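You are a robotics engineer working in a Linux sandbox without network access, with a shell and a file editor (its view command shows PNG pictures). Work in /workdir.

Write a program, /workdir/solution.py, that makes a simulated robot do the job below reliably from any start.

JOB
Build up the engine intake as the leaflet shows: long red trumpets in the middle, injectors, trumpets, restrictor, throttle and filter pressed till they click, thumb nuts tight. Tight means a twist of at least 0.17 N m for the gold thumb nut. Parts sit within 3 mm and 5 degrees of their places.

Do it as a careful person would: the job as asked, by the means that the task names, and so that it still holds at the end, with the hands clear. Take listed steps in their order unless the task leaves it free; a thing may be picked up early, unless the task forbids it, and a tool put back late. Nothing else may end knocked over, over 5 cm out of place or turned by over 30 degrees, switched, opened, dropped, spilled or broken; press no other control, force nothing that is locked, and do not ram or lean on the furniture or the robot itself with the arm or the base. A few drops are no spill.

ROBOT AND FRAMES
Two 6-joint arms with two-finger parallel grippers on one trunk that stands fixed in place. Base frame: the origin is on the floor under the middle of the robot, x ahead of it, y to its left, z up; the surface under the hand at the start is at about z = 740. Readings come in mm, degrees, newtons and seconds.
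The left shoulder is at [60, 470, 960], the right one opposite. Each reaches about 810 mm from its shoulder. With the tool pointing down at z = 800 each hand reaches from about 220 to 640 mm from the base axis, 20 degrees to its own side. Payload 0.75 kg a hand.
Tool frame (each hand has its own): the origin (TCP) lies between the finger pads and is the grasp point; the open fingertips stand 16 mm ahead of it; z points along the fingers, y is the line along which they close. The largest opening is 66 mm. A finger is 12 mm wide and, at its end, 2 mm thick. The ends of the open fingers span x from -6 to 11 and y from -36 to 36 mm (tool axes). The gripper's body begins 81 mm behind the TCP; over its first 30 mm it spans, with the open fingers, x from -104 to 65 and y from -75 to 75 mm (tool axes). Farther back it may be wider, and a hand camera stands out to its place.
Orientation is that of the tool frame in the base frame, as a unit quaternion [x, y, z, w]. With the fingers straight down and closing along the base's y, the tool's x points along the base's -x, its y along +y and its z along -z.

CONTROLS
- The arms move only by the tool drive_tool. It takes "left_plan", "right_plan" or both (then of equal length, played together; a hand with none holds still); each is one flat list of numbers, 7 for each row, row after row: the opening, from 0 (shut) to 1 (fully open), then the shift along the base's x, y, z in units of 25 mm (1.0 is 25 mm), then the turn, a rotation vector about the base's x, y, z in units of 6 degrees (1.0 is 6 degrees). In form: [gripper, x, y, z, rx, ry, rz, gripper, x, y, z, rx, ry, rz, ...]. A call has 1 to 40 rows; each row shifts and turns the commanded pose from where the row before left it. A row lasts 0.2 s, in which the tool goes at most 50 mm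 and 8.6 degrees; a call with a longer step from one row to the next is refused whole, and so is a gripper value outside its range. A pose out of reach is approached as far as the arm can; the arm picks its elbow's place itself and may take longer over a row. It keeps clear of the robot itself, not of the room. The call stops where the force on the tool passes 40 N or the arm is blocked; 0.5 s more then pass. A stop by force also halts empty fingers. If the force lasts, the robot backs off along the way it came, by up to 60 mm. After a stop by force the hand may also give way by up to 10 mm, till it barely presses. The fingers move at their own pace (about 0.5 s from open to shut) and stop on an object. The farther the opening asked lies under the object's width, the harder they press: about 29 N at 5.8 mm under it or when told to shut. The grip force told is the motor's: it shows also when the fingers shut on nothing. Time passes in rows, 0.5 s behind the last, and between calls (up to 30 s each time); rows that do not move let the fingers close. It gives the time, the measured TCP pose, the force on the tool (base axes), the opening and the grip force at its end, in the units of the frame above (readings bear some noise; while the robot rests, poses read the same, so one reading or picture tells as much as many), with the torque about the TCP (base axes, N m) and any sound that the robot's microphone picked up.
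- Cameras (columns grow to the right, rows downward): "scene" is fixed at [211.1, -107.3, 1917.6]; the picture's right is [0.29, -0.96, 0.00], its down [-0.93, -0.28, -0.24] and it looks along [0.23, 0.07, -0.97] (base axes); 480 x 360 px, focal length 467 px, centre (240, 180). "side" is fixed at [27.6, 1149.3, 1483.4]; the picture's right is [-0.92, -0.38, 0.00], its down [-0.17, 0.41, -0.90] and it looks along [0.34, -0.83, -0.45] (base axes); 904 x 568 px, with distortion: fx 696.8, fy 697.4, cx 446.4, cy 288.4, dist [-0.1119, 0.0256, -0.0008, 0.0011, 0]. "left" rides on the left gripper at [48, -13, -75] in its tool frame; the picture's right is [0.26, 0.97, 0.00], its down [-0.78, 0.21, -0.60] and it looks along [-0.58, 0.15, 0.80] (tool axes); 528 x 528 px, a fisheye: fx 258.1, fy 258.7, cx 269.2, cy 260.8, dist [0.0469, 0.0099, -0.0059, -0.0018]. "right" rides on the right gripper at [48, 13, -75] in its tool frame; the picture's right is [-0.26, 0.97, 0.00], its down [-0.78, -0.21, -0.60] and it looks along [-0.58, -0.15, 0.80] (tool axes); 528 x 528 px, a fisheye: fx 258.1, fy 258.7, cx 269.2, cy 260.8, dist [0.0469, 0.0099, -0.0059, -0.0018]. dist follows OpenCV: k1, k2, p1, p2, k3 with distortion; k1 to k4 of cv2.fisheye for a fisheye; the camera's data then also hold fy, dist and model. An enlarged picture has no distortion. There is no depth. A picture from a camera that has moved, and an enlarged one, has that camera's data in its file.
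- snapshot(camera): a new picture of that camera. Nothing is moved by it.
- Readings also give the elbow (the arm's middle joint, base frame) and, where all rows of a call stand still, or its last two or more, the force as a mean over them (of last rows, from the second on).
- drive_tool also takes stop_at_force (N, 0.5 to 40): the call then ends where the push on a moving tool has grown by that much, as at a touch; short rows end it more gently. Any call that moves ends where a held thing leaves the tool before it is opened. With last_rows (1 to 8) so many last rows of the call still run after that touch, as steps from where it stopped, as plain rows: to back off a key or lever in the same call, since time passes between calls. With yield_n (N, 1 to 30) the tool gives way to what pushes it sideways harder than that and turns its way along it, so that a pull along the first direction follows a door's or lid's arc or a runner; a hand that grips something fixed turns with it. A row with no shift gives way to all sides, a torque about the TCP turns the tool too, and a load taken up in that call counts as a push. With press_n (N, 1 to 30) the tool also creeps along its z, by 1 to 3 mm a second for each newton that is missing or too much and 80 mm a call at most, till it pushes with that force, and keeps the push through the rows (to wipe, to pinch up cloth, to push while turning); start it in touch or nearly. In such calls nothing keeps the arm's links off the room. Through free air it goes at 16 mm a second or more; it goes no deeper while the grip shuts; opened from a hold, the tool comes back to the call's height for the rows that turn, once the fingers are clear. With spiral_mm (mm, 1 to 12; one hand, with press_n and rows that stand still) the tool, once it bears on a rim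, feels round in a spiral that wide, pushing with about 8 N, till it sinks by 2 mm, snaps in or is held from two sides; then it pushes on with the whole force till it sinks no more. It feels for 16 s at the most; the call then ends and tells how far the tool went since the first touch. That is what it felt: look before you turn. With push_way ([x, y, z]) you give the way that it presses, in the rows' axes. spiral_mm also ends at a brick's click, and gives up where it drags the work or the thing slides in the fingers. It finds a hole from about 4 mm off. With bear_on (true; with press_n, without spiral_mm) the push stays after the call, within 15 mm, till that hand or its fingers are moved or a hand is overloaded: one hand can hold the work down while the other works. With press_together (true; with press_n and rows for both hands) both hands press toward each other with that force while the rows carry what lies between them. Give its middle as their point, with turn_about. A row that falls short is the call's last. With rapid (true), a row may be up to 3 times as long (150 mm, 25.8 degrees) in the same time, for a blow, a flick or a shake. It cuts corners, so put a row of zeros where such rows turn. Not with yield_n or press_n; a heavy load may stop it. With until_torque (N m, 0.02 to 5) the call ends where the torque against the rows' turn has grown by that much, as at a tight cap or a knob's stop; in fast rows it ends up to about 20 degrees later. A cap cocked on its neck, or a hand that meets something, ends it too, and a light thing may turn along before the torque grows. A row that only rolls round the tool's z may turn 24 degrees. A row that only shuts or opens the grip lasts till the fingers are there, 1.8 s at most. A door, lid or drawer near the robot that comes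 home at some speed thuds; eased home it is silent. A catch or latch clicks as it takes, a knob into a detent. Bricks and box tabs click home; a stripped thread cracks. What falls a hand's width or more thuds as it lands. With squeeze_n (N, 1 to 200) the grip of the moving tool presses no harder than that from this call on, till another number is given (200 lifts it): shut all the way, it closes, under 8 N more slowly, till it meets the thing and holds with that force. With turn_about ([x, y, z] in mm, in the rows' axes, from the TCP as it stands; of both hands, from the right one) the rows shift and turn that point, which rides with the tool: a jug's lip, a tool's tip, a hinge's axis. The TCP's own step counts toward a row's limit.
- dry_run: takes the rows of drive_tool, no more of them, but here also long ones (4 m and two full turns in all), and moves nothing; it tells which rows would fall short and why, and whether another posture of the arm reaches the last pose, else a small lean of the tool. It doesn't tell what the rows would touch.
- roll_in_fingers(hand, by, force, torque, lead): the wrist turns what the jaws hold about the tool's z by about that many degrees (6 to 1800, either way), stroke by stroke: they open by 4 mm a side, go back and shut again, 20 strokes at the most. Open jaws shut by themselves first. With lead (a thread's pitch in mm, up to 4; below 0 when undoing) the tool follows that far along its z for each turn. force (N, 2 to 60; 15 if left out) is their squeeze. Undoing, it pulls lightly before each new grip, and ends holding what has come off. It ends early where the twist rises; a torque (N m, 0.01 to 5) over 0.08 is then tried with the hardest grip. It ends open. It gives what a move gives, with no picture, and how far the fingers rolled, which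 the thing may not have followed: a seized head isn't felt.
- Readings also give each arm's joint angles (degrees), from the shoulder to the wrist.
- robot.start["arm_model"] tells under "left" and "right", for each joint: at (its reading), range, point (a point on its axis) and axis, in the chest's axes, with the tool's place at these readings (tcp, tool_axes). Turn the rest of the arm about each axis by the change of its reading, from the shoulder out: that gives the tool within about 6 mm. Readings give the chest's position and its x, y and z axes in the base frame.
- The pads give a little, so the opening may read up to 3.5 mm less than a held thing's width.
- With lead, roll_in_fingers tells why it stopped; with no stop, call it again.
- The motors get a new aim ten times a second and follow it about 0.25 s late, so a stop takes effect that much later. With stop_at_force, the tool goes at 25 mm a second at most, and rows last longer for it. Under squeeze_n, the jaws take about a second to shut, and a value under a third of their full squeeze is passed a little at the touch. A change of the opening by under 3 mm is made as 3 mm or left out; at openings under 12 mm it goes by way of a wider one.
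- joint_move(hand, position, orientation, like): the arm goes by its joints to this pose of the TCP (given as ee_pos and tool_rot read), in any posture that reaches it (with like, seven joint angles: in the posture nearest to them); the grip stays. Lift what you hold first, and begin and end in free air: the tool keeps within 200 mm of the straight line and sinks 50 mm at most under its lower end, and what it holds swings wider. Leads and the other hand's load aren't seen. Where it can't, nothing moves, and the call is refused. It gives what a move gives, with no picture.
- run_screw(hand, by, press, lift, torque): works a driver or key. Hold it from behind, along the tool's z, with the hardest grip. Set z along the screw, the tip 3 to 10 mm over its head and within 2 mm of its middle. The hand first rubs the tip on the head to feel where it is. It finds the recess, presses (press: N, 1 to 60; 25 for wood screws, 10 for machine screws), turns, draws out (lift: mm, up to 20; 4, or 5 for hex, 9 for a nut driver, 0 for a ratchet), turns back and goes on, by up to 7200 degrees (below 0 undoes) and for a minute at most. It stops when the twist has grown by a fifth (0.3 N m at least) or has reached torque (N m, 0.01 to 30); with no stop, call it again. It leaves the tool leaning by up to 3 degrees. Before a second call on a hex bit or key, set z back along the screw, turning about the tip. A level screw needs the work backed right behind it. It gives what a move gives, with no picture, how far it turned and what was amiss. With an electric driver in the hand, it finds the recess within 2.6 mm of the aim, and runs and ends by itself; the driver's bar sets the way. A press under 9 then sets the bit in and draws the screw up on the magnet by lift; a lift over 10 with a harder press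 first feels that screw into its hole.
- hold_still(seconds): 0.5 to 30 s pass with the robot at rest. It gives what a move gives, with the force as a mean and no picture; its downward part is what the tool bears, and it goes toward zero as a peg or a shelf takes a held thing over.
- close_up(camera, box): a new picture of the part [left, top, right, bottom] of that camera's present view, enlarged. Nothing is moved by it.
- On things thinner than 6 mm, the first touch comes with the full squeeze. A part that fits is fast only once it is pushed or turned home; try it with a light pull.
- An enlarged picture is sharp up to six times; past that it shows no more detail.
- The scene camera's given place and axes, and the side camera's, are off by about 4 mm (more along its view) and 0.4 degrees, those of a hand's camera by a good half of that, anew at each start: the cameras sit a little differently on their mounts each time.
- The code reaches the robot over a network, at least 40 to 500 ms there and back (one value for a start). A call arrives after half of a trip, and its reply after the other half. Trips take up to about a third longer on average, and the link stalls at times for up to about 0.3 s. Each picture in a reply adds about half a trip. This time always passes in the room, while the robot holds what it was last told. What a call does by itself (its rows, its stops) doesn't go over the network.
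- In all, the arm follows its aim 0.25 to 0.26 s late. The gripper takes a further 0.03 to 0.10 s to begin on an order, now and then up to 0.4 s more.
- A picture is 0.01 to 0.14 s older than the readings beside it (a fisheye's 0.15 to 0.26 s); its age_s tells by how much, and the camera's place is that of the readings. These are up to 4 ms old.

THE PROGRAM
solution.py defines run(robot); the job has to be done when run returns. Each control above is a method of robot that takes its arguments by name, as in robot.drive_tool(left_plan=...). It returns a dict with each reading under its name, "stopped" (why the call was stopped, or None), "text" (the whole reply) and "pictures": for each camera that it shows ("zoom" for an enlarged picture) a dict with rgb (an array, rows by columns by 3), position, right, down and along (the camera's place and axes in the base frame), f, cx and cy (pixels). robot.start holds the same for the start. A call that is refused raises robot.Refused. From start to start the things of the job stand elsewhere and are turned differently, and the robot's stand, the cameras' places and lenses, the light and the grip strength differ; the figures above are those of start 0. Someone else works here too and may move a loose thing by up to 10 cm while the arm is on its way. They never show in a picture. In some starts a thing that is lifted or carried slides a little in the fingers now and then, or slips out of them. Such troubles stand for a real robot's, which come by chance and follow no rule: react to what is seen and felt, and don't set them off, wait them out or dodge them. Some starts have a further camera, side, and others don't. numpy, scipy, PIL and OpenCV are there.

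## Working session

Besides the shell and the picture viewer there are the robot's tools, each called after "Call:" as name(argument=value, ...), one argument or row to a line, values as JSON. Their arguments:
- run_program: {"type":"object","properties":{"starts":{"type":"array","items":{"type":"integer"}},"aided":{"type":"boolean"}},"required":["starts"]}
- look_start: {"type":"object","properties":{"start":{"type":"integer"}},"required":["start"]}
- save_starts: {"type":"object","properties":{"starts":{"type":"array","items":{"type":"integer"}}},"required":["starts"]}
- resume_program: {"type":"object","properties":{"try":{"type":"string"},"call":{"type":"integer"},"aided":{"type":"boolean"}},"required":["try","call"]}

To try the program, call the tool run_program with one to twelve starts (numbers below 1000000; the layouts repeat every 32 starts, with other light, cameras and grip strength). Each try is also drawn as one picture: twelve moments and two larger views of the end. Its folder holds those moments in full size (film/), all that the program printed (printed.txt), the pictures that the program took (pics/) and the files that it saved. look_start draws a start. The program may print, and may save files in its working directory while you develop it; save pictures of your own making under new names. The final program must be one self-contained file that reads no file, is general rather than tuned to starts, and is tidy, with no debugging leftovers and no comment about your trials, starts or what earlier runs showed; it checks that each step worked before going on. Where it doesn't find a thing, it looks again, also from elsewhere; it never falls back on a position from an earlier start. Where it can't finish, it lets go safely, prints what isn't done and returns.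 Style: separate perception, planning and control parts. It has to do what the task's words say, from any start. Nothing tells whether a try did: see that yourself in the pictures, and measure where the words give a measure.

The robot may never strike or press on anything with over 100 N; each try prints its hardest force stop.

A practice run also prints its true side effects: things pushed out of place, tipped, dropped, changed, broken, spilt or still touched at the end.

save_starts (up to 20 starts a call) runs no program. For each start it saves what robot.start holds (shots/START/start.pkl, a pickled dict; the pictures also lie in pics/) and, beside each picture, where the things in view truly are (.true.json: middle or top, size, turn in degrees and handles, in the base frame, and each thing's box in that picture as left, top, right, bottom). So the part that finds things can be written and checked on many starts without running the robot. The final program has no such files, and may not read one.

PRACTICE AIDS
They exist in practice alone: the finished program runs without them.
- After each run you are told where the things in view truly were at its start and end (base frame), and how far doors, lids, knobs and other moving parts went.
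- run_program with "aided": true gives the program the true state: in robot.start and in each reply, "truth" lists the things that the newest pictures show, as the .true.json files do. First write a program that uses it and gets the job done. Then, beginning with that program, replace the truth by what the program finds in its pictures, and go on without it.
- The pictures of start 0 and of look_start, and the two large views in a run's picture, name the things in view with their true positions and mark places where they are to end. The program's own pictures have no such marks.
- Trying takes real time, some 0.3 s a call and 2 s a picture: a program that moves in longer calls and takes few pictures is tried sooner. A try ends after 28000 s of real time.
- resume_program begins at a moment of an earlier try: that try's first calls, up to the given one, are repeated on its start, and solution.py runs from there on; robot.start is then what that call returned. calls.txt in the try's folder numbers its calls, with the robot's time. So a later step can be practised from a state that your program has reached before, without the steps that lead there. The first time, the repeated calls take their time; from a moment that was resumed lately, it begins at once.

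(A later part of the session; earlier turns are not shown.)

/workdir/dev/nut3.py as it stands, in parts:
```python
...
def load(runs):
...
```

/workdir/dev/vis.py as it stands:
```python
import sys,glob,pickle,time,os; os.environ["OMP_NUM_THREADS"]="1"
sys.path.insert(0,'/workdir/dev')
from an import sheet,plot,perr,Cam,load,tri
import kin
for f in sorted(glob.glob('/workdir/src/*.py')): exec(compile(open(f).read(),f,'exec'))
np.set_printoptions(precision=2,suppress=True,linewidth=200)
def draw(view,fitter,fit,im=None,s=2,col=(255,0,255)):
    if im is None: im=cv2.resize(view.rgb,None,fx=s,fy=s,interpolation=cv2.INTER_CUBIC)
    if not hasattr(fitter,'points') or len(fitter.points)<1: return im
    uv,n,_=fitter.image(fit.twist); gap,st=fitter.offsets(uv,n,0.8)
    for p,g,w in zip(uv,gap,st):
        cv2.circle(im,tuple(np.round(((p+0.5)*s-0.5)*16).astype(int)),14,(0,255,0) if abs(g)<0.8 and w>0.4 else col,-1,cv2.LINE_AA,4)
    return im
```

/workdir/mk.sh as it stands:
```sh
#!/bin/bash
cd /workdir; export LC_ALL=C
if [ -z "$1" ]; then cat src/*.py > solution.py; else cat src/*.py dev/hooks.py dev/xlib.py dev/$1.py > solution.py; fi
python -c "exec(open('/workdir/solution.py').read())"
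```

View /workdir/runs/050_start192/film.png

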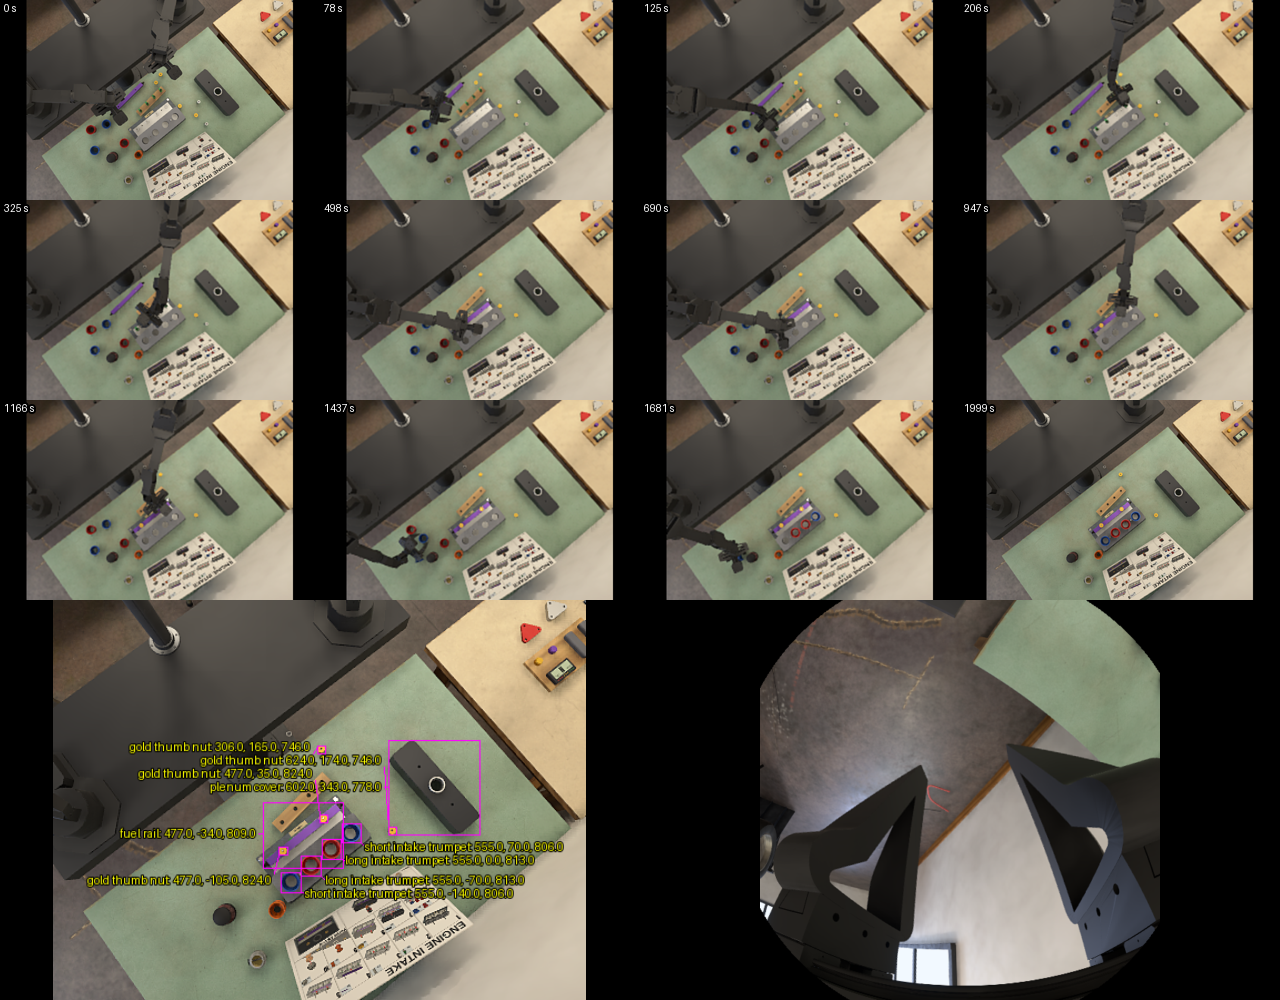

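```bash
cd /workdir && head -3 runs/050_start192/calls.txt | cut -c1-300; sed -n '1040,1165p' runs/050_start192/calls.txt | cut -c1-200; cat dev/cl.py; cat dev/hooks.py; cat dev/xlib.py; cat dev/x8.py; cat dev/res.sh
```

```text
1 4.4 s drive_tool
2 9.0 s drive_tool
3 9.1 s close_up
1040 1791.6 s close_up
1041 1792.2 s snapshot
1042 1794.2 s drive_tool
1043 1795.4 s drive_tool
1044 1796.6 s drive_tool
1045 1798.4 s drive_tool
1046 1800.4 s drive_tool
1047 1801.8 s drive_tool
1048 1803.7 s drive_tool
1049 1803.8 s close_up
1050 1806.0 s drive_tool
1051 1807.0 s drive_tool
1052 1808.8 s drive_tool
1053 1808.9 s close_up
1054 1811.6 s drive_tool
1055 1811.7 s close_up
1056 1813.9 s drive_tool
1057 1815.1 s drive_tool
1058 1816.3 s drive_tool
1059 1817.5 s drive_tool
1060 1818.7 s drive_tool
1061 1819.5 s drive_tool
1062 1821.1 s drive_tool
1063 1822.9 s drive_tool
1064 1824.7 s drive_tool
1065 1826.5 s drive_tool
1066 1827.3 s drive_tool
1067 1829.1 s drive_tool
1068 1829.2 s close_up
1069 1835.0 s drive_tool
1070 1839.0 s drive_tool
1071 1839.1 s snapshot
1072 1841.2 s drive_tool
1073 1842.5 s drive_tool
1074 1843.7 s drive_tool
1075 1845.2 s drive_tool
1076 1847.0 s drive_tool
1077 1847.0 s snapshot
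1078 1852.5 s drive_tool
1079 1852.5 s snapshot
1080 1853.2 s snapshot
1081 1854.9 s drive_tool
1082 1856.2 s drive_tool
1083 1857.7 s drive_tool
1084 1858.9 s drive_tool
1085 1860.1 s drive_tool
1086 1861.4 s drive_tool
1087 1862.5 s drive_tool
1088 1863.7 s drive_tool
1089 1865.5 s drive_tool
1090 1867.3 s drive_tool
1091 1869.7 s drive_tool
1092 1872.1 s drive_tool
1093 1874.7 s drive_tool
1094 1877.2 s drive_tool
1095 1879.6 s drive_tool
1096 1882.0 s drive_tool
1097 1884.4 s drive_tool
1098 1886.8 s drive_tool
1099 1889.2 s drive_tool
1100 1891.0 s drive_tool
1101 1891.1 s snapshot
1102 1893.4 s drive_tool
1103 1894.8 s drive_tool
1104 1896.1 s drive_tool
1105 1897.7 s drive_tool
1106 1898.6 s drive_tool
1107 1900.2 s drive_tool
1108 1901.1 s drive_tool
1109 1902.7 s drive_tool
1110 1906.9 s drive_tool
1111 1908.5 s drive_tool
1112 1909.5 s drive_tool
1113 1911.1 s drive_tool
1114 1912.2 s drive_tool
1115 1913.6 s drive_tool
1116 1917.5 s drive_tool
1117 1919.1 s drive_tool
1118 1920.2 s drive_tool
1119 1921.6 s drive_tool
1120 1922.7 s drive_tool
1121 1924.1 s drive_tool
1122 1927.9 s drive_tool
1123 1929.4 s drive_tool
1124 1930.5 s drive_tool
1125 1931.9 s drive_tool
1126 1933.0 s drive_tool
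1127 1934.7 s drive_tool
1128 1938.6 s drive_tool
1129 1940.1 s drive_tool
1130 1941.2 s drive_tool
1131 1942.6 s drive_tool
1132 1943.7 s drive_tool
1133 1945.1 s drive_tool
1134 1949.0 s drive_tool
1135 1950.4 s drive_tool
1136 1951.5 s drive_tool
1137 1952.9 s drive_tool
1138 1954.2 s drive_tool
1139 1955.5 s drive_tool
1140 1959.6 s drive_tool
1141 1961.2 s drive_tool
1142 1962.3 s drive_tool
1143 1963.7 s drive_tool
1144 1964.9 s drive_tool
1145 1966.2 s drive_tool
1146 1970.2 s drive_tool
1147 1971.7 s drive_tool
1148 1973.1 s drive_tool
1149 1974.5 s drive_tool
1150 1980.5 s drive_tool
1151 1980.6 s snapshot
1152 1982.7 s drive_tool
1153 1983.9 s drive_tool
1154 1985.1 s drive_tool
1155 1986.3 s drive_tool
1156 1987.5 s drive_tool
1157 1989.3 s drive_tool
1158 1990.9 s drive_tool
1159 1992.7 s drive_tool
1160 1993.5 s drive_tool
1161 1995.3 s drive_tool
1162 1999.4 s drive_tool
from m1 import *
run,name,a,b=sys.argv[1:5]
for d in calls(run,name):
    if int(a)<=d['n']<=int(b):
        print(d['n'],d['rows'],'p',d['T'][:3,3].round(1),'c-p',(d['cmd'][:3,3]-d['T'][:3,3]).round(1),'h%.1f l%.1f'%(heading_of(d['T'])/DEG,lean_of(d['T'])/DEG),'ch%.1f'%(heading_of(d['cmd'])/DEG),'F',d['F'].round(),'M',d['M'],d['opening'],(d['stopped'] or '')[11:70])

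# ---------------- development hooks (never part of the final program)
import pickle, time, os, sys, traceback
np.set_printoptions(precision=2, suppress=True, linewidth=200)
class Spy:
    def __init__(s, robot, first=0):
        s._r=robot; s.start=robot.start; s.Refused=robot.Refused; s.n=first; s.clock=0; s.log=[]; s.out=open('log.txt','w'); s.fits=0; s.t0=time.time()
    def __getattr__(s, name):
        f=getattr(s._r,name)
        def call(**kw):
            s.n+=1
            r=f(**kw); s.clock=r.get('clock',s.clock)
            s.log.append((s.n,name,kw,{k:v for k,v in r.items() if k!='pictures'}))
            extra=[l.replace('tool went since the first touch','went') for l in r['text'].split('\n') if not l.startswith(('left','right','clock','chest','stopped','stops so'))] if name not in('snapshot','close_up') else []
            if r.get('stopped') or extra: say('  !',name if name!='drive_tool' else '',{k:v for k,v in kw.items() if 'plan' not in k and k!='push_way'},(r.get('stopped') or '').replace('the commanded pose is now the measured one','CMD=MEAS').replace('it sank and bears again, or is held from two sides','SANK').replace('stopped in ',''),extra)
            return r
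        return call
SPY=None
def say(*a):
    print('%4d %6.1f'%(SPY.n,SPY.clock),*a,file=SPY.out,flush=True)
def picture(view,fitter=None,fit=None,s=1):
    im=cv2.resize(view.rgb,None,fx=s,fy=s,interpolation=cv2.INTER_CUBIC)
    if fitter is not None and len(getattr(fitter,'points',()))>0:
        uv,n,_=fitter.image(fit.twist); gap,st=fitter.offsets(uv,n,0.8)
        for p,g,w in zip(uv,gap,st):
            cv2.circle(im,tuple(np.round(((p+0.5)*s-0.5)*16).astype(int)),12,(0,255,0) if abs(g)<0.8 and w>0.4 else (255,0,255),-1,cv2.LINE_AA,4)
    return im
_run=EdgeFitter.run
def _spy_run(self,*a,**k):
    t=time.time(); f=_run(self,*a,**k)
    if self.view.T[2,3]<1500:
        name=next((k.name for k in ALL_KINDS if k.solids is self.solids or k.solids[0] is getattr(self.solids[0],'solid',self.solids[0])),'mix').replace(' ','_')
        SPY.fits+=1; os.makedirs('fits',exist_ok=True); tag='fits/%04d_%03d_%s'%(SPY.n,SPY.fits,name)
        cv2.imwrite(tag+'.jpg',picture(self.view,self,f)[...,::-1])
        dump_fit(tag,self,f,name)
        say('  fit',name,'sup %.2f n %d'%(f.support,len(getattr(self,'points',()))),f.twist/spread(1,1),'%.1fs'%(time.time()-t))
    return f
def dump_fit(tag,F,f,name):
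    v=F.view
    pickle.dump(dict(rgb=cv2.imencode('.png',v.rgb)[1],T=v.T,focal=v.focal,centre=v.centre,fisheye=v.fisheye,name=name,guess=F.guess,sigma=F.sigma,pivot=F.pivot,fit=f.T,step=F.step,
        hiders=[(h.kind.name,h.T) if hasattr(h,'kind') else ([s.corners for s in h.solids if hasattr(s,'corners')],h.T) for h in F.hiders]),open(tag+'.pkl','wb'))
EdgeFitter.run=_spy_run
ALL_KINDS=[v for v in list(globals().values()) if isinstance(v,Kind)]
def plain(o):
    if isinstance(o,Kind): return ('KIND',o.name)
    return None
class _P(pickle.Pickler):
    def persistent_id(s,o):
        if isinstance(o,Kind): return 'K:'+o.name
        if isinstance(o,Spy): return 'robot'
        if isinstance(o,type) and globals().get(o.__name__) is o and o.__module__==Kind.__module__: return 'C:'+o.__name__
        for k in ALL_KINDS:
            if o is k.solids: return 'S:'+k.name
class _U(pickle.Unpickler):
    def persistent_load(s,p):
        if p=='robot': return SPY
        if p[0]=='C': return globals()[p[2:]]
        k=next(k for k in ALL_KINDS if k.name==p[2:]); return k if p[0]=='K' else k.solids
def checkpoint(job,name):
    SPY.hold_still(seconds=0.5)
    _P(open('cp_%s.pkl'%name,'wb')).dump((SPY.n,job,FIRST)); say('CHECKPOINT',name)
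def restore(path):
    global FIRST
    n,job,FIRST=_U(open(path,'rb')).load(); SPY.n=n; r=SPY.start; SPY.start=FIRST
    for a in job.arms: a.take(r)
    return job
def run(robot):
    global SPY,FIRST
    SPY=Spy(robot); FIRST=robot.start
    try: main(SPY)
    except Exception: say(traceback.format_exc()); print(traceback.format_exc()[-900:])
    finally: pickle.dump(SPY.log,open('calls.pkl','wb')); print('real %.0fs'%(time.time()-SPY.t0))
def keep(view,name):
    os.makedirs('keep',exist_ok=True); cv2.imwrite('keep/%04d_%s.png'%(SPY.n,name),view.rgb[...,::-1])
    pickle.dump((view.T,view.focal,view.centre,view.fisheye),open('keep/%04d_%s.pkl'%(SPY.n,name),'wb'))
def side_zoom(X,half,name):
    p=SPY.start['pictures'].get('side')
    if p is None: return
    v=View.of(p); P=apply(inv(v.T),X); x=P[:2]/P[2]; r2=x@x; uv=x*(1+p['dist'][0]*r2+p['dist'][1]*r2*r2)*v.focal+v.centre; h=half*v.focal[0]/P[2]
    keep(View.of(SPY.close_up(camera='side',box=[float(a) for a in (uv[0]-h,uv[1]-h*.63,uv[0]+h,uv[1]+h*.63)])['pictures']['zoom']),name)

_take=Arm.take
def _take2(self,reply):
    _take(self,reply); self.force,self.moment=(np.array(reply[f"{self.name}_{k}"],float) for k in ("force","moment")); self.reply=reply
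Arm.take=_take2
JOB=None; SEAT=None
def state(arm,tag=''):
    T=arm.tool; say(tag,arm.name[0],'pinch',apply(inv(JOB.bench.jig.T),apply(T,PINCH)).round(1),'h %.0f l %.0f'%(heading_of(T)/DEG,lean_of(T)/DEG),'F',arm.force.round(),'Mz',arm.moment[2],'open',arm.opening)
def rel(T,seat):
    D=inv(JOB.bench.jig.T@seat.T)@T; return np.r_[D[:3,3],D[0,2]/DEG,D[1,2]/DEG,wrap(yaw_of(D),seat.kind.period or 7)/DEG*bool(seat.kind.period)].round(1)
def where(arm,seat,tag):
    say(tag,'off',rel(arm.tool@arm.in_tool,seat),'F',arm.force.round(),'open',arm.opening)
def truth(name,near=None):
    r=SPY.log[-1][3].get('truth')
    if r is None: return ''
    r=r['things'] if isinstance(r,dict) else r
    L=[t for t in r if name in t['name']]
    if near is not None and L: L=[min(L,key=lambda t:length(np.array(t['centre'])-near))]
    return ['T %s z%s yaw %s tilt %s'%(t['centre'][:2],t.get('foot_top_z'),t.get('yaw'),t.get('tilt')) for t in L]
TRUE_NAME={'fuel rail':'fuel rail','thumb nut':'nut','short trumpet':'short','long trumpet':'long','toppled fuel rail':'fuel rail','plenum cover':'cover','air filter':'filter'}
def true_of(thing,T=None): return truth(TRUE_NAME.get(thing.kind.name,thing.kind.name),apply(thing.T if T is None else T,(0,0,thing.kind.height/2)))
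def after(cls,name,hook,before=None):
    f=getattr(cls,name)
    def g(s,*a,**k):
        if before: before(s,*a,**k)
        r=f(s,*a,**k)
        if hook: hook(r,s,*a,**k)
        return r
    setattr(cls,name,g)
def _seat(s,seat):
    global SEAT,JOB
    SEAT=seat; JOB=s; say('=====',seat.kind.name,seat.T[:3,3])
def _mis(self,*a):
    Exception.__init__(self,*a); say('MISHAP',*a); print(SPY.n,'MISHAP',*a)
Mishap.__init__=_mis
after(Job,'install',None,_seat)
after(Planner,'next_move',lambda m,s,*a: say('PLAN','%.1f'%m.cost,*((m.arm.name,'lean %.0f pick %.0f place %.0f l%.0f r%.0f h%.0f %s'%(lean_of(m.pick)/DEG,heading_of(m.pick)/DEG,heading_of(m.place)/DEG,lean_of(m.place)/DEG,roll_of(m.pick)/DEG,m.grip.height,'final' if m.final else 'relay'),m.thing.T[:2,3].round(),m.goal[:3,3].round()) if m.arm else ())))
after(Job,'hover',lambda g,s,m,seat:(say('goal',rel(g,seat)) if seat.host else 0))
after(Arm,'dip',None,lambda arm,*a,**k: where(arm,SEAT,'hover') if arm.load and arm.load.seat else state(arm,'hover'))
after(Job,'aim',lambda r,s,arm,*a: where(arm,SEAT,'AIM %s'%r) if arm.load.seat else say('AIM',r))
after(Arm,'settle',lambda r,arm,*a,**k: None if r else say('UNSETTLED',(arm.q/DEG).round()))
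after(Job,'stroke',lambda r,s,*a: (say('stroke',r,' '.join(SEG)),SEG.clear()))
SEG=[]
after(Job,'lower',lambda r,s,arm,goal,*a:where(arm,SEAT,'low %s'%r) if arm.load.seat else say('down',arm.offset(goal).round(1)))
after(Arm,'push',lambda r,arm,force,*a,**k: (where(arm,SEAT,'push %d'%force) if arm.load else state(arm,'PUSH %d'%force)) if force else None)
after(Bench,'find_load',lambda r,s,arm,*a:say('load',twist_of(inv(pose(p=PINCH))@arm.in_tool@pose(p=(0,0,arm.grip.height)))[:3].round(1),'tilt %.1f'%(tilt_of(arm.load.T)/DEG),'open',arm.opening,*true_of(arm.load)))
after(Bench,'inspect',lambda f,s,arm,thing,*a: say('SEEN',thing.kind.name,'%.2f'%f.support,rel(f.T,thing.seat),'y%.1f'%(yaw_of(f.T)/DEG),*true_of(thing,f.T)) if thing.seat else None)
after(Bench,'add_missing',lambda r,s,v: say('SURVEY',{k.name[:5]:len(s.loose(k)) for k in LOOSE_KINDS},[(t.kind.name,t.middle.round(),t.T[:3,2]) for t in s.things if t.astray]))
after(Arm,'swing',lambda r,arm,point,*a,**k: SEG.append('[%.2f %.1f z%.1f o%.1f%s]'%(arm.moment[2],length((apply(arm.tool,PINCH)-point)[:2]),apply(arm.tool,PINCH)[2]-point[2],arm.opening,'' if r else ' STOP')) if k else None)
_ps=plan_strokes
def plan_strokes(*a):
    r=_ps(*a); say('STROKES',r[0].name,np.array(r[1:])/DEG); return r
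def steps(job,first=0,last=10):
    global JOB
    JOB=job
    try:
        for name,seats in LEAFLET_STEPS[first:last]:
            job.do_step(name,seats); checkpoint(job,name.replace(' ','_'))
    except Trouble as t: say('TROUBLE',t); print('TROUBLE',t)
    job.empty_hands(); print('done',len(job.done),'clock',SPY.clock)
_pp=plan_stance
def plan_stance(*a):
    r=_pp(*a); say('PRESSPLAN',r[0].name,round(heading_of(r[1])/DEG),round(lean_of(r[1])/DEG)); return r
if hasattr(Planner,'tipping_move'): after(Planner,'tipping_move',lambda m,s,*a: say('TIPPLAN','%.1f'%m.cost,*((m.arm.name,'pick h%.0f l%.0f r%.0f place h%.0f r%.0f'%tuple(np.array([heading_of(m.pick),lean_of(m.pick),roll_of(m.pick),heading_of(m.place),roll_of(m.place)])/DEG),m.goal[:3,3].round()) if m.arm else ())))
def main(robot):
    job=Job(robot); job.prepare(); checkpoint(job,'cal'); steps(job)
#!/bin/bash
# res.sh run_start cpname first last -> builds a resume script
cd /workdir
printf "def main(robot):\n    steps(restore('/workdir/runs/$1/cp_$2.pkl'),$3,$4)\n" > dev/xr.py; ./mk.sh xr && grep "CHECKPOINT $2" runs/$1/log.txt
```

```bash
cd /workdir && ./mk.sh x8
```

```text
(no output)
```

Call:
run_program(
  starts=[192,64],
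  aided=true,
)

```text
start 192: the program ran to its end; ended at 2921 s after 1747 calls; force stops 14, the hardest at 40 N; side effects: none; picture: runs/051_start192/film.png
truly, at the start (base frame, mm): rail pillar middle [574.0, 230.0, 763.0], turned -113.0 degrees; rail pillar middle [697.0, 183.0, 763.0], turned -118.0 degrees; fuel rail middle [296.0, -78.0, 749.0], turned -83.0 degrees; plenum cover middle [596.0, 344.0, 778.0], turned 1.0 degrees; fuel injector middle [383.0, 102.0, 773.0], turned -83.0 degrees; fuel injector middle [390.0, 48.0, 773.0], turned -83.0 degrees; fuel injector middle [396.0, -7.0, 773.0], turned -83.0 degrees; fuel injector middle [403.0, -61.0, 773.0], turned -83.0 degrees; gold thumb nut middle [328.0, 114.0, 746.0], turned -94.0 degrees; gold thumb nut middle [306.0, 165.0, 746.0], turned -103.0 degrees; short intake trumpet middle [344.0, -258.0, 758.0], turned -93.0 degrees; long intake trumpet middle [317.0, -342.0, 765.0], turned -124.0 degrees; long intake trumpet middle [492.0, -240.0, 765.0], turned -101.0 degrees; short intake trumpet middle [420.0, -395.0, 758.0], turned -108.0 degrees; gold thumb nut middle [524.0, 135.0, 746.0], turned -76.0 degrees; gold thumb nut middle [624.0, 174.0, 746.0], turned -63.0 degrees
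truly, at the end (base frame, mm): rail pillar middle [477.0, -105.0, 777.0], turned 164.0 degrees; rail pillar middle [477.0, 35.0, 777.0], turned 178.0 degrees; fuel rail middle [477.0, -34.0, 809.0], turned -90.0 degrees; plenum cover middle [554.0, -35.0, 834.0], turned -90.0 degrees; fuel injector middle [473.0, 70.0, 782.0], turned -90.0 degrees; fuel injector middle [473.0, 0.0, 782.0], turned -89.0 degrees; fuel injector middle [473.0, -140.0, 782.0], turned -89.0 degrees; fuel injector middle [473.0, -70.0, 782.0], turned -90.0 degrees; gold thumb nut middle [477.0, -105.0, 824.0], turned -114.0 degrees; gold thumb nut middle [555.0, -105.0, 864.0], turned 160.0 degrees; short intake trumpet middle [555.0, -140.0, 806.0], turned -64.0 degrees; long intake trumpet middle [555.0, -70.0, 813.0], turned -28.0 degrees; long intake trumpet middle [555.0, 0.0, 813.0], turned -124.0 degrees; short intake trumpet middle [555.0, 70.0, 806.0], turned -117.0 degrees; gold thumb nut middle [477.0, 35.0, 824.0], turned -99.0 degrees; gold thumb nut middle [555.0, 35.0, 864.0], turned -107.0 degrees
228 MISHAP the thumb nut is not where it was
774 MISHAP the short trumpet lies askew in the fingers
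1590 MISHAP the restrictor has left the fingers
done 10 clock 2920.9
real 2699s

start 64: the program ran to its end; ended at 2767 s after 1545 calls; force stops 0; side effects: none; picture: runs/051_start64/film.png
truly, at the start (base frame, mm): rail pillar middle [574.0, 230.0, 763.0], turned -113.0 degrees; rail pillar middle [697.0, 183.0, 763.0], turned -118.0 degrees; fuel rail middle [296.0, -78.0, 749.0], turned -83.0 degrees; plenum cover middle [596.0, 344.0, 778.0], turned 1.0 degrees; fuel injector middle [383.0, 102.0, 773.0], turned -83.0 degrees; fuel injector middle [390.0, 48.0, 773.0], turned -83.0 degrees; fuel injector middle [396.0, -7.0, 773.0], turned -83.0 degrees; fuel injector middle [403.0, -61.0, 773.0], turned -83.0 degrees; gold thumb nut middle [328.0, 114.0, 746.0], turned -94.0 degrees; gold thumb nut middle [306.0, 165.0, 746.0], turned -103.0 degrees; short intake trumpet middle [344.0, -258.0, 758.0], turned -93.0 degrees; long intake trumpet middle [317.0, -342.0, 765.0], turned -124.0 degrees; long intake trumpet middle [492.0, -240.0, 765.0], turned -101.0 degrees; short intake trumpet middle [420.0, -395.0, 758.0], turned -108.0 degrees; gold thumb nut middle [524.0, 135.0, 746.0], turned -76.0 degrees; gold thumb nut middle [624.0, 174.0, 746.0], turned -63.0 degrees
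truly, at the end (base frame, mm): rail pillar middle [477.0, -106.0, 777.0], turned 166.0 degrees; rail pillar middle [477.0, 34.0, 777.0], turned 175.0 degrees; fuel rail middle [477.0, -35.0, 809.0], turned -90.0 degrees; plenum cover middle [555.0, -35.0, 834.0], turned -90.0 degrees; fuel injector middle [473.0, 70.0, 782.0], turned -90.0 degrees; fuel injector middle [473.0, 0.0, 782.0], turned -89.0 degrees; fuel injector middle [473.0, -140.0, 782.0], turned -90.0 degrees; fuel injector middle [473.0, -70.0, 782.0], turned -90.0 degrees; gold thumb nut middle [477.0, -105.0, 824.0], turned -112.0 degrees; gold thumb nut middle [555.0, -105.0, 864.0], turned 168.0 degrees; short intake trumpet middle [555.0, 70.0, 806.0], turned -29.0 degrees; long intake trumpet middle [555.0, -70.0, 813.0], turned -29.0 degrees; long intake trumpet middle [555.0, 0.0, 813.0], turned -129.0 degrees; short intake trumpet middle [555.0, -140.0, 806.0], turned -31.0 degrees; gold thumb nut middle [555.0, 35.0, 864.0], turned -81.0 degrees; gold thumb nut middle [477.0, 35.0, 824.0], turned -116.0 degrees
done 10 clock 2766.7
real 2509s
```

```bash
cd /workdir; for r in 051_start192 051_start64; do echo == $r; grep -v "  fit " runs/$r/log.txt | awk '/===== plenum/{f=1} /CHECKPOINT plenum/{print; f=0} f' | cut -c1-260; done; grep -c '!.*force\|!.*40' runs/051_start192/log.txt; grep '  !' runs/051_start192/log.txt | grep -v snap | cut -c1-200 | head -30
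```

```text
== 051_start192
 955 1607.7 ===== plenum cover [ 0.   0.  55.9]
 955 1607.7 PLAN 7.1 left lean 50 pick 32 place -60 l50 r-0 h74 final [597. 340.] [558. -39. 796.]
 963 1623.8 load [-0.6 -1.1 -0.5] tilt 0.2 open 45.5 T [600.0, 341.0] z[785.0, 862.0] yaw 1.0 tilt 0
 965 1629.3 load [-0.6 -1.4 -0.3] tilt 0.9 open 45.5 T [557.0, -41.0] z[887.0, 968.0] yaw -92.0 tilt 1
 967 1631.5   !  {} row 4 (left hand): the force on the tool passed its limit at 40 N (the readings are from after the stop); CMD=MEAS []
 968 1633.2   !  {} row 4 (left hand): the force on the tool passed its limit at 40 N (the readings are from after the stop); CMD=MEAS []
 969 1634.3   !  {} row 3 (left hand): the force on the tool passed its limit at 40 N (the readings are from after the stop); CMD=MEAS []
 971 1636.7   !  {} row 3 (left hand): the force on the tool passed its limit at 40 N (the readings are from after the stop); CMD=MEAS []
 972 1638.0   !  {} row 4 (left hand): the force on the tool passed its limit at 40 N (the readings are from after the stop); CMD=MEAS []
 973 1639.3   !  {} row 4 (left hand): the force on the tool passed its limit at 40 N (the readings are from after the stop); CMD=MEAS []
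 974 1640.9   !  {} row 4 (left hand): the force on the tool passed its limit at 40 N (the readings are from after the stop); CMD=MEAS []
 974 1640.9 UNSETTLED [-43.  46.  53. -21.  34.  34.]
 974 1640.9 hover off [-1.7  0.4 66.6 -0.3 -1.1 -0.8] F [-6.  5. -3.] open 45.5
 975 1642.0 AIM True off [-2.3 -0.1 66.8 -0.4 -1.2 -0.9] F [ 11. -10. -13.] open 45.5
 976 1643.1   !  {} row 3 (left hand): the force on the tool passed its limit at 40 N (the readings are from after the stop); CMD=MEAS []
 976 1643.1 low False off [-0.4 -1.4 66.2 -0.8 -0.7 -0.6] F [-1.  2. -1.] open 45.5
 977 1644.9 push 5 off [-3.3  0.3 60.8 -0.3 -1.4 -1. ] F [-2.  1. -0.] open 45.5
 978 1644.9 load [-0.4 -1.3 -0.5] tilt 1.4 open 45.5 T [552.0, -36.0] z[853.0, 937.0] yaw -91.0 tilt 2
 981 1649.7   !  {} row 2 (left hand): the force on the tool passed its limit at 40 N (the readings are from after the stop); CMD=MEAS []
 982 1649.7 load [-0.5 -1.4 -0.4] tilt 1.4 open 45.5 T [555.0, -36.0] z[875.0, 958.0] yaw -90.0 tilt 2
 984 1651.9   !  {} row 3 (left hand): the force on the tool passed its limit at 40 N (the readings are from after the stop); CMD=MEAS []
 985 1653.0   !  {} row 3 (left hand): the force on the tool passed its limit at 40 N (the readings are from after the stop); CMD=MEAS []
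 987 1655.3   !  {} row 2 (left hand): the force on the tool passed its limit at 40 N (the readings are from after the stop); CMD=MEAS []
 991 1660.8 UNSETTLED [-42.  46.  54. -22.  33.  34.]
 991 1660.8 hover off [-0.3  2.3 67.6  0.1 -0.3 -0. ] F [ 23. -21. -10.] open 45.5
 992 1662.0 AIM True off [ 0.1  2.6 68.6 -0.1 -0.4 -0.3] F [ 25. -23.  -9.] open 45.5
 993 1662.6   !  {} row 1 (left hand): the force on the tool passed its limit at 40 N (the readings are from after the stop); CMD=MEAS []
 993 1662.6 low False off [-0.5  4.1 67.2  0.  -0.7 -0. ] F [-6.  5. -3.] open 45.5
 994 1664.4 push 5 off [-2.7  5.7 63.1  0.5 -1.3 -0.4] F [ 3. -1.  1.] open 45.5
 995 1664.4 load [-0.5 -1.4 -0.2] tilt 1.4 open 45.5 T [553.0, -31.0] z[856.0, 939.0] yaw -90.0 tilt 1
 998 1669.4   !  {} row 2 (left hand): the force on the tool passed its limit at 40 N (the readings are from after the stop); CMD=MEAS []
 999 1669.4 load [-0.4 -1.4 -0.3] tilt 1.0 open 45.5 T [555.0, -34.0] z[880.0, 960.0] yaw -90.0 tilt 1
1002 1673.3 hover off [ 0.9 -0.1 80.8 -0.4  0.1  0.1] F [ 27. -25.  -7.] open 45.5
1004 1677.0 push 4 off [-6.   5.3 66.3  0.9 -1.4 -0.2] F [-2.  1.  0.] open 45.5
1004 1677.0 AIM True off [-6.   5.3 66.3  0.9 -1.4 -0.2] F [-2.  1.  0.] open 45.5
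1011 1692.7 low False off [ 0.9 -0.4  6.9 -0.9  0.  -0.4] F [-9. 10.  2.] open 45.5
1012 1694.5 push 5 off [-0.8  1.2  0.4 -0.7  0.  -0.2] F [ 18. -14.  -1.] open 45.5
1013 1694.5 load [-0.3 -1.3 -0.4] tilt 0.7 open 45.5 T [555.0, -34.0] z[796.0, 873.0] yaw -90.0 tilt 1
1017 1699.8 SEEN plenum cover 0.73 [-0.2  0.3 -0.   0.2  0.   0.3] y0.7 T [555.0, -34.0] z[796.0, 872.0] yaw -90.0 tilt 0
1018 1701.5 CHECKPOINT plenum_cover
== 051_start64
 880 1593.7 ===== plenum cover [ 0.   0.  55.9]
 880 1593.7 PLAN 6.7 left lean 50 pick 32 place -60 l50 r0 h74 final [595. 343.] [557. -35. 796.]
 888 1610.1 load [ 1.  -0.   0.8] tilt 0.3 open 45.6 T [596.0, 344.0] z[786.0, 864.0] yaw 1.0 tilt 0
 890 1615.9 load [ 0.9 -0.1  1.3] tilt 0.1 open 45.6 T [551.0, -37.0] z[883.0, 960.0] yaw -91.0 tilt 0
 899 1628.1 UNSETTLED [-42.  44.  55. -23.  33.  34.]
 899 1628.1 hover off [ 0.8  0.8 78.3 -0.5  0.5  0. ] F [-12.  11.  -3.] open 45.6
 900 1629.8 AIM True off [ 0.6  1.3 71.2 -0.2  0.1 -0.2] F [-4.  3.  0.] open 45.6
 904 1639.9 low True off [ 2.1 -2.8 -0.7 -0.4  1.6  0.2] F [ 11. -10.   3.] open 45.6
 905 1641.8 push 5 off [ 2.3 -3.1 -0.8 -0.5  2.   0.1] F [ 7. -5.  8.] open 45.6
 906 1641.8 load [ 0.9 -0.2  1.3] tilt 0.4 open 45.6 T [555.0, -35.0] z[796.0, 872.0] yaw -90.0 tilt 0
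 910 1647.5 SEEN plenum cover 0.74 [ 0.4  0.1  0.1  0.  -0.1 -0. ] y0.4 T [555.0, -35.0] z[796.0, 872.0] yaw -90.0 tilt 0
 911 1649.4 CHECKPOINT plenum_cover
14
 967 1631.5   !  {} row 4 (left hand): the force on the tool passed its limit at 40 N (the readings are from after the stop); CMD=MEAS []
 968 1633.2   !  {} row 4 (left hand): the force on the tool passed its limit at 40 N (the readings are from after the stop); CMD=MEAS []
 969 1634.3   !  {} row 3 (left hand): the force on the tool passed its limit at 40 N (the readings are from after the stop); CMD=MEAS []
 971 1636.7   !  {} row 3 (left hand): the force on the tool passed its limit at 40 N (the readings are from after the stop); CMD=MEAS []
 972 1638.0   !  {} row 4 (left hand): the force on the tool passed its limit at 40 N (the readings are from after the stop); CMD=MEAS []
 973 1639.3   !  {} row 4 (left hand): the force on the tool passed its limit at 40 N (the readings are from after the stop); CMD=MEAS []
 974 1640.9   !  {} row 4 (left hand): the force on the tool passed its limit at 40 N (the readings are from after the stop); CMD=MEAS []
 976 1643.1   !  {} row 3 (left hand): the force on the tool passed its limit at 40 N (the readings are from after the stop); CMD=MEAS []
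 981 1649.7   !  {} row 2 (left hand): the force on the tool passed its limit at 40 N (the readings are from after the stop); CMD=MEAS []
 984 1651.9   !  {} row 3 (left hand): the force on the tool passed its limit at 40 N (the readings are from after the stop); CMD=MEAS []
 985 1653.0   !  {} row 3 (left hand): the force on the tool passed its limit at 40 N (the readings are from after the stop); CMD=MEAS []
 987 1655.3   !  {} row 2 (left hand): the force on the tool passed its limit at 40 N (the readings are from after the stop); CMD=MEAS []
 993 1662.6   !  {} row 1 (left hand): the force on the tool passed its limit at 40 N (the readings are from after the stop); CMD=MEAS []
 998 1669.4   !  {} row 2 (left hand): the force on the tool passed its limit at 40 N (the readings are from after the stop); CMD=MEAS []
1590 2634.8   !  {} row 6 (right hand): the held thing left the tool; CMD=MEAS []
```

```bash
cd /workdir && cat dev/p1.py; cat dev/m1.py | head -40; ls tmp/lay*.pkl | wc -l; for f in runs/0{31,33,35,37,42,51}_start*/log.txt; do echo -n "$f: "; grep -v "  fit " $f | awk '/===== plenum/{f=1} /CHECKPOINT plenum/{f=0} f&&/PLAN/{printf "%s | ", substr($0,13,100)} f&&/passed its limit/{n++} END{print " stops", n+0}'; done
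```

```text
from fl import *
class FakeArm:
    def __init__(s,name):
        s.name=name; s.tried=[]; sd=1 if name=='left' else -1; s.shoulder=np.array([60,470.*sd,960]); s.mount=pose(p=(48,-13*sd,-75)); s.calibration=Calibration(s.shoulder,s.mount)
arms=[FakeArm('left'),FakeArm('right')]
table=Slab(rectangle(230,1000,-700,700),-1000,3000)
def layout(i):
    things=[Thing(KINDS[n.replace(' ','_')],T) for n,T in pickle.load(open(f'/workdir/tmp/lay{i}.pkl','rb'))]
    rack=next(t for t in things if t.kind is RACK)
    things+=[Thing(INJECTOR,rack.T@pose(p=(0,y,RACK_FLOOR_Z))) for y in RACK_SLOTS_Y]+[Thing(STAND,upright(0,0,TABLE_Z))]
    return things
def bring(things,seat,cands=None):
    jig=things[0]; o=''
    for k in range(5):
        m=Planner(arms,things,table).next_move(cands or [t for t in things if t.kind is seat.kind and t.seat is None],jig.T@seat.T,seat.depth+12)
        if m.arm is None: return o+' FAIL'
        m.thing.T=m.goal; l0,l1=round(lean_of(m.pick)/DEG),round(lean_of(m.place)/DEG)
        o+=' %s%s%d%s/%.0f%s'%(m.arm.name[0].upper(),'' if m.grip is GRIPS[seat.kind] else '*',l0,'' if abs(l0-l1)<2 else ':%d'%l1,m.cost,'' if m.final else '>')
        if m.final: m.thing.seat=seat; return o
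    return o+' LOOP'
if __name__=='__main__':
  for i in map(int,sys.argv[1:]):
    things=layout(i); jig=things[0]; out=[]; t0=time.time()
    for name,seats in LEAFLET_STEPS:
        loose=[t for t in things if t.kind in [s.kind for s in seats] and t.seat is None]; my=np.mean([t.T[1,3] for t in loose])
        out.append(name[:4]+':'+''.join(bring(things,seat) for seat in sorted(seats,key=lambda s:-abs((jig.T@s.T)[1,3]-my))))
    print(i,jig.T[:2,3].round(),' | '.join(out),'%.0fs'%(time.time()-t0))
from vis import *
def calls(run,name):
    L=pickle.load(open(f'/workdir/runs/{run}/calls.pkl','rb')); sh=np.array([60,470.*(1 if name=='left' else -1),960])
    out=[]; cmd=None; last=None
    for n,f,kw,r in L:
        if name+'_ee_pos' not in r: continue
        T=pose(Rotation.from_quat(r[name+'_tool_rot']).as_matrix(),np.array(r[name+'_ee_pos'])-sh); q=joint_angles(T)
        if cmd is None: cmd=T; last=q; continue
        rows=np.reshape(kw.get(name+'_plan',[]),(-1,7))
        if not len(rows): continue
        path=[joint_angles(cmd)]
        for w in rows: cmd=pose(rot_of(w[4:]*6*DEG)@cmd[:3,:3],cmd[:3,3]+25*w[1:4]); path.append(joint_angles(cmd))
        if r['stopped']: cmd=T
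        out.append(dict(n=n,q=q,q0=last,c=joint_angles(cmd),c0=path[0],path=np.array(path),stopped=r['stopped'],rows=len(rows),F=np.array(r[name+'_force']),M=np.array(r[name+'_moment']),T=T,cmd=cmd,opening=r[name+'_opening'])); last=q
    return out
if __name__=='__main__':
    for d in calls(sys.argv[1],sys.argv[2]):
        if int(sys.argv[3])<=d['n']<=int(sys.argv[4]):
            print(d['n'],d['rows'],'dc',(d['c']-d['c0'])/DEG,'dq',(d['q']-d['q0'])/DEG,'q-c',(d['q']-d['c'])/DEG,'S' if d['stopped'] else '')
16
runs/031_start33/log.txt: PLAN 1.6 left lean 35 pick 27 place -60 l35 r-0 h74 final [438. 335.] [505.  14. 796.] |  stops 0
runs/031_start36/log.txt: PLAN 6.5 left lean 50 pick 35 place -60 l50 r-0 h74 final [580. 292.] [550. -36. 796.] |  stops 0
runs/031_start39/log.txt: PLAN 1.5 left lean 35 pick 40 place -50 l35 r0 h74 final [548. 428.] [559.  67. 796.] |  stops 0
runs/031_start43/log.txt:  stops 0
runs/031_start44/log.txt: PLAN 6.6 left lean 55 pick 39 place -60 l55 r-0 h74 final [601. 353.] [610.  21. 796.] |  stops 0
runs/031_start45/log.txt: PLAN 2.0 left lean 35 pick 60 place -50 l35 r0 h74 final [493. 434.] [539.  76. 796.] |  stops 0
runs/031_start46/log.txt: PLAN 1.3 left lean 35 pick 31 place -40 l35 r-0 h74 final [607. 402.] [562.  61. 796.] |  stops 0
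runs/031_start47/log.txt: PLAN 6.5 left lean 50 pick 29 place -50 l50 r-0 h74 final [582. 285.] [547. -35. 796.] |  stops 0
runs/033_start64/log.txt: PLAN 5.9 left lean 50 pick 32 place -60 l50 r0 h74 final [595. 343.] [557. -35. 796.] |  stops 34
runs/033_start66/log.txt: PLAN 3.0 left lean 40 pick 23 place -40 l40 r-0 h74 final [591. 397.] [565.  18. 796.] |  stops 0
runs/033_start67/log.txt: PLAN 2.0 left lean 35 pick 49 place -60 l35 r-0 h74 final [473. 365.] [506.   7. 796.] |  stops 0
runs/033_start69/log.txt: PLAN 2.7 left lean 40 pick 26 place -40 l40 r-0 h74 final [477. 383.] [550.  12. 796.] |  stops 2
runs/033_start70/log.txt: PLAN 4.0 left lean 45 pick -80 place -20 l45 r-0 h74 final [445. 382.] [559.  10. 796.] |  stops 0
runs/033_start72/log.txt: PLAN 1.5 left lean 35 pick 34 place -50 l35 r-0 h74 final [458. 386.] [507.   9. 796.] |  stops 0
runs/033_start73/log.txt: PLAN 6.3 left lean 50 pick 38 place -60 l50 r-0 h74 final [503. 293.] [550. -41. 796.] |  stops 0
runs/033_start74/log.txt: PLAN 6.1 left lean 50 pick 32 place -60 l50 r0 h74 final [536. 331.] [553. -37. 796.] |  stops 0
runs/035_start100/log.txt: PLAN 7.2 left lean 55 pick 36 place -60 l55 r-0 h74 final [581. 284.] [552. -42. 796.] |  stops 0
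runs/035_start103/log.txt: PLAN 1.5 left lean 35 pick 40 place -50 l35 r-0 h74 final [545. 441.] [561.  77. 796.] |  stops 0
runs/035_start107/log.txt: PLAN 1.4 left lean 35 pick 27 place -50 l35 r-0 h74 final [575. 353.] [509.   9. 796.] |  stops 0
runs/035_start108/log.txt: PLAN 6.7 left lean 55 pick 39 place -60 l55 r-0 h74 final [585. 341.] [597.  11. 796.] |  stops 0
runs/035_start109/log.txt: PLAN 2.0 left lean 35 pick 50 place -60 l35 r0 h74 final [503. 421.] [547.  64. 796.] |  stops 0
runs/035_start110/log.txt: PLAN 1.4 left lean 35 pick 31 place -40 l35 r0 h74 final [592. 402.] [547.  57. 796.] |  stops 0
runs/035_start111/log.txt: PLAN 6.9 left lean 55 pick 19 place -60 l55 r0 h74 final [589. 296.] [549. -28. 796.] |  stops 0
runs/035_start97/log.txt: PLAN 1.6 left lean 35 pick 27 place -60 l35 r-0 h74 final [423. 331.] [489.  12. 796.] |  stops 0
runs/037_start108/log.txt: PLAN 6.7 left lean 55 pick 39 place -60 l55 r-0 h74 final [585. 341.] [597.  11. 796.] |  stops 0
runs/037_start111/log.txt: PLAN 6.9 left lean 55 pick 19 place -60 l55 r0 h74 final [589. 296.] [549. -28. 796.] |  stops 0
runs/037_start130/log.txt: PLAN 3.2 left lean 45 pick 32 place -30 l45 r-0 h74 final [585. 378.] [557.   2. 796.] |  stops 0
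runs/037_start131/log.txt:  stops 0
runs/037_start133/log.txt: PLAN 3.0 left lean 40 pick 26 place -40 l40 r-0 h74 final [480. 385.] [551.  16. 796.] |  stops 0
runs/037_start134/log.txt: PLAN 4.0 left lean 40 pick 70 place -50 l40 r0 h74 final [438. 394.] [553.  20. 796.] |  stops 0
runs/037_start136/log.txt: PLAN 1.5 left lean 35 pick 34 place -49 l35 r-0 h74 final [445. 385.] [497.   7. 796.] |  stops 0
runs/037_start137/log.txt: PLAN 7.4 left lean 50 pick 38 place -60 l50 r0 h74 final [502. 299.] [550. -37. 796.] |  stops 0
runs/042_start16/log.txt:  stops 0
runs/042_start48/log.txt: PLAN 0.4 left lean 20 pick 21 place -50 l20 r-0 h74 final [516. 485.] [503. 109. 796.] |  stops 0
runs/042_start50/log.txt: PLAN 0.4 left lean 20 pick 26 place -40 l20 r0 h74 final [522. 550.] [547. 172. 796.] |  stops 0
runs/042_start55/log.txt: PLAN 7.7 left lean 55 pick 43 place -30 l55 r-0 h74 final [537. 393.] [603.  11. 796.] |  stops 0
runs/051_start192/log.txt: PLAN 7.1 left lean 50 pick 32 place -60 l50 r-0 h74 final [597. 340.] [558. -39. 796.] |  stops 14
runs/051_start64/log.txt: PLAN 6.7 left lean 50 pick 32 place -60 l50 r0 h74 final [595. 343.] [557. -35. 796.] |  stops 0
```

```bash
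cd /workdir && ls runs/050_start192/pics | tail -12; python - <<'E'
import json,glob
for f in sorted(glob.glob('runs/050_start192/pics/*.json'))[-6:]:
    d=json.load(open(f)); print(f,d.get('position'),d.get('along'))
E
```

```text
971_right.json
971_right.png
978_zoom.json
978_zoom.png
982_zoom.json
982_zoom.png
984_zoom.json
984_zoom.png
995_zoom.json
995_zoom.png
997_zoom.json
997_zoom.png
runs/050_start192/pics/971_right.json [474.3, -44.9, 897.8] [0.81, 0.5, -0.3064]
runs/050_start192/pics/978_zoom.json [482.3, -44.4, 879.1] [0.7993, 0.51, -0.318]
runs/050_start192/pics/982_zoom.json [480.7, -42.8, 920.5] [0.8014, 0.5077, -0.3162]
runs/050_start192/pics/984_zoom.json [464.8, -30.3, 912.2] [0.899, 0.3713, -0.2321]
runs/050_start192/pics/995_zoom.json [468.9, -30.0, 927.0] [0.8981, 0.3889, -0.2052]
runs/050_start192/pics/997_zoom.json [258.9, -280.8, 880.8] [0.5695, -0.647, -0.507]
```

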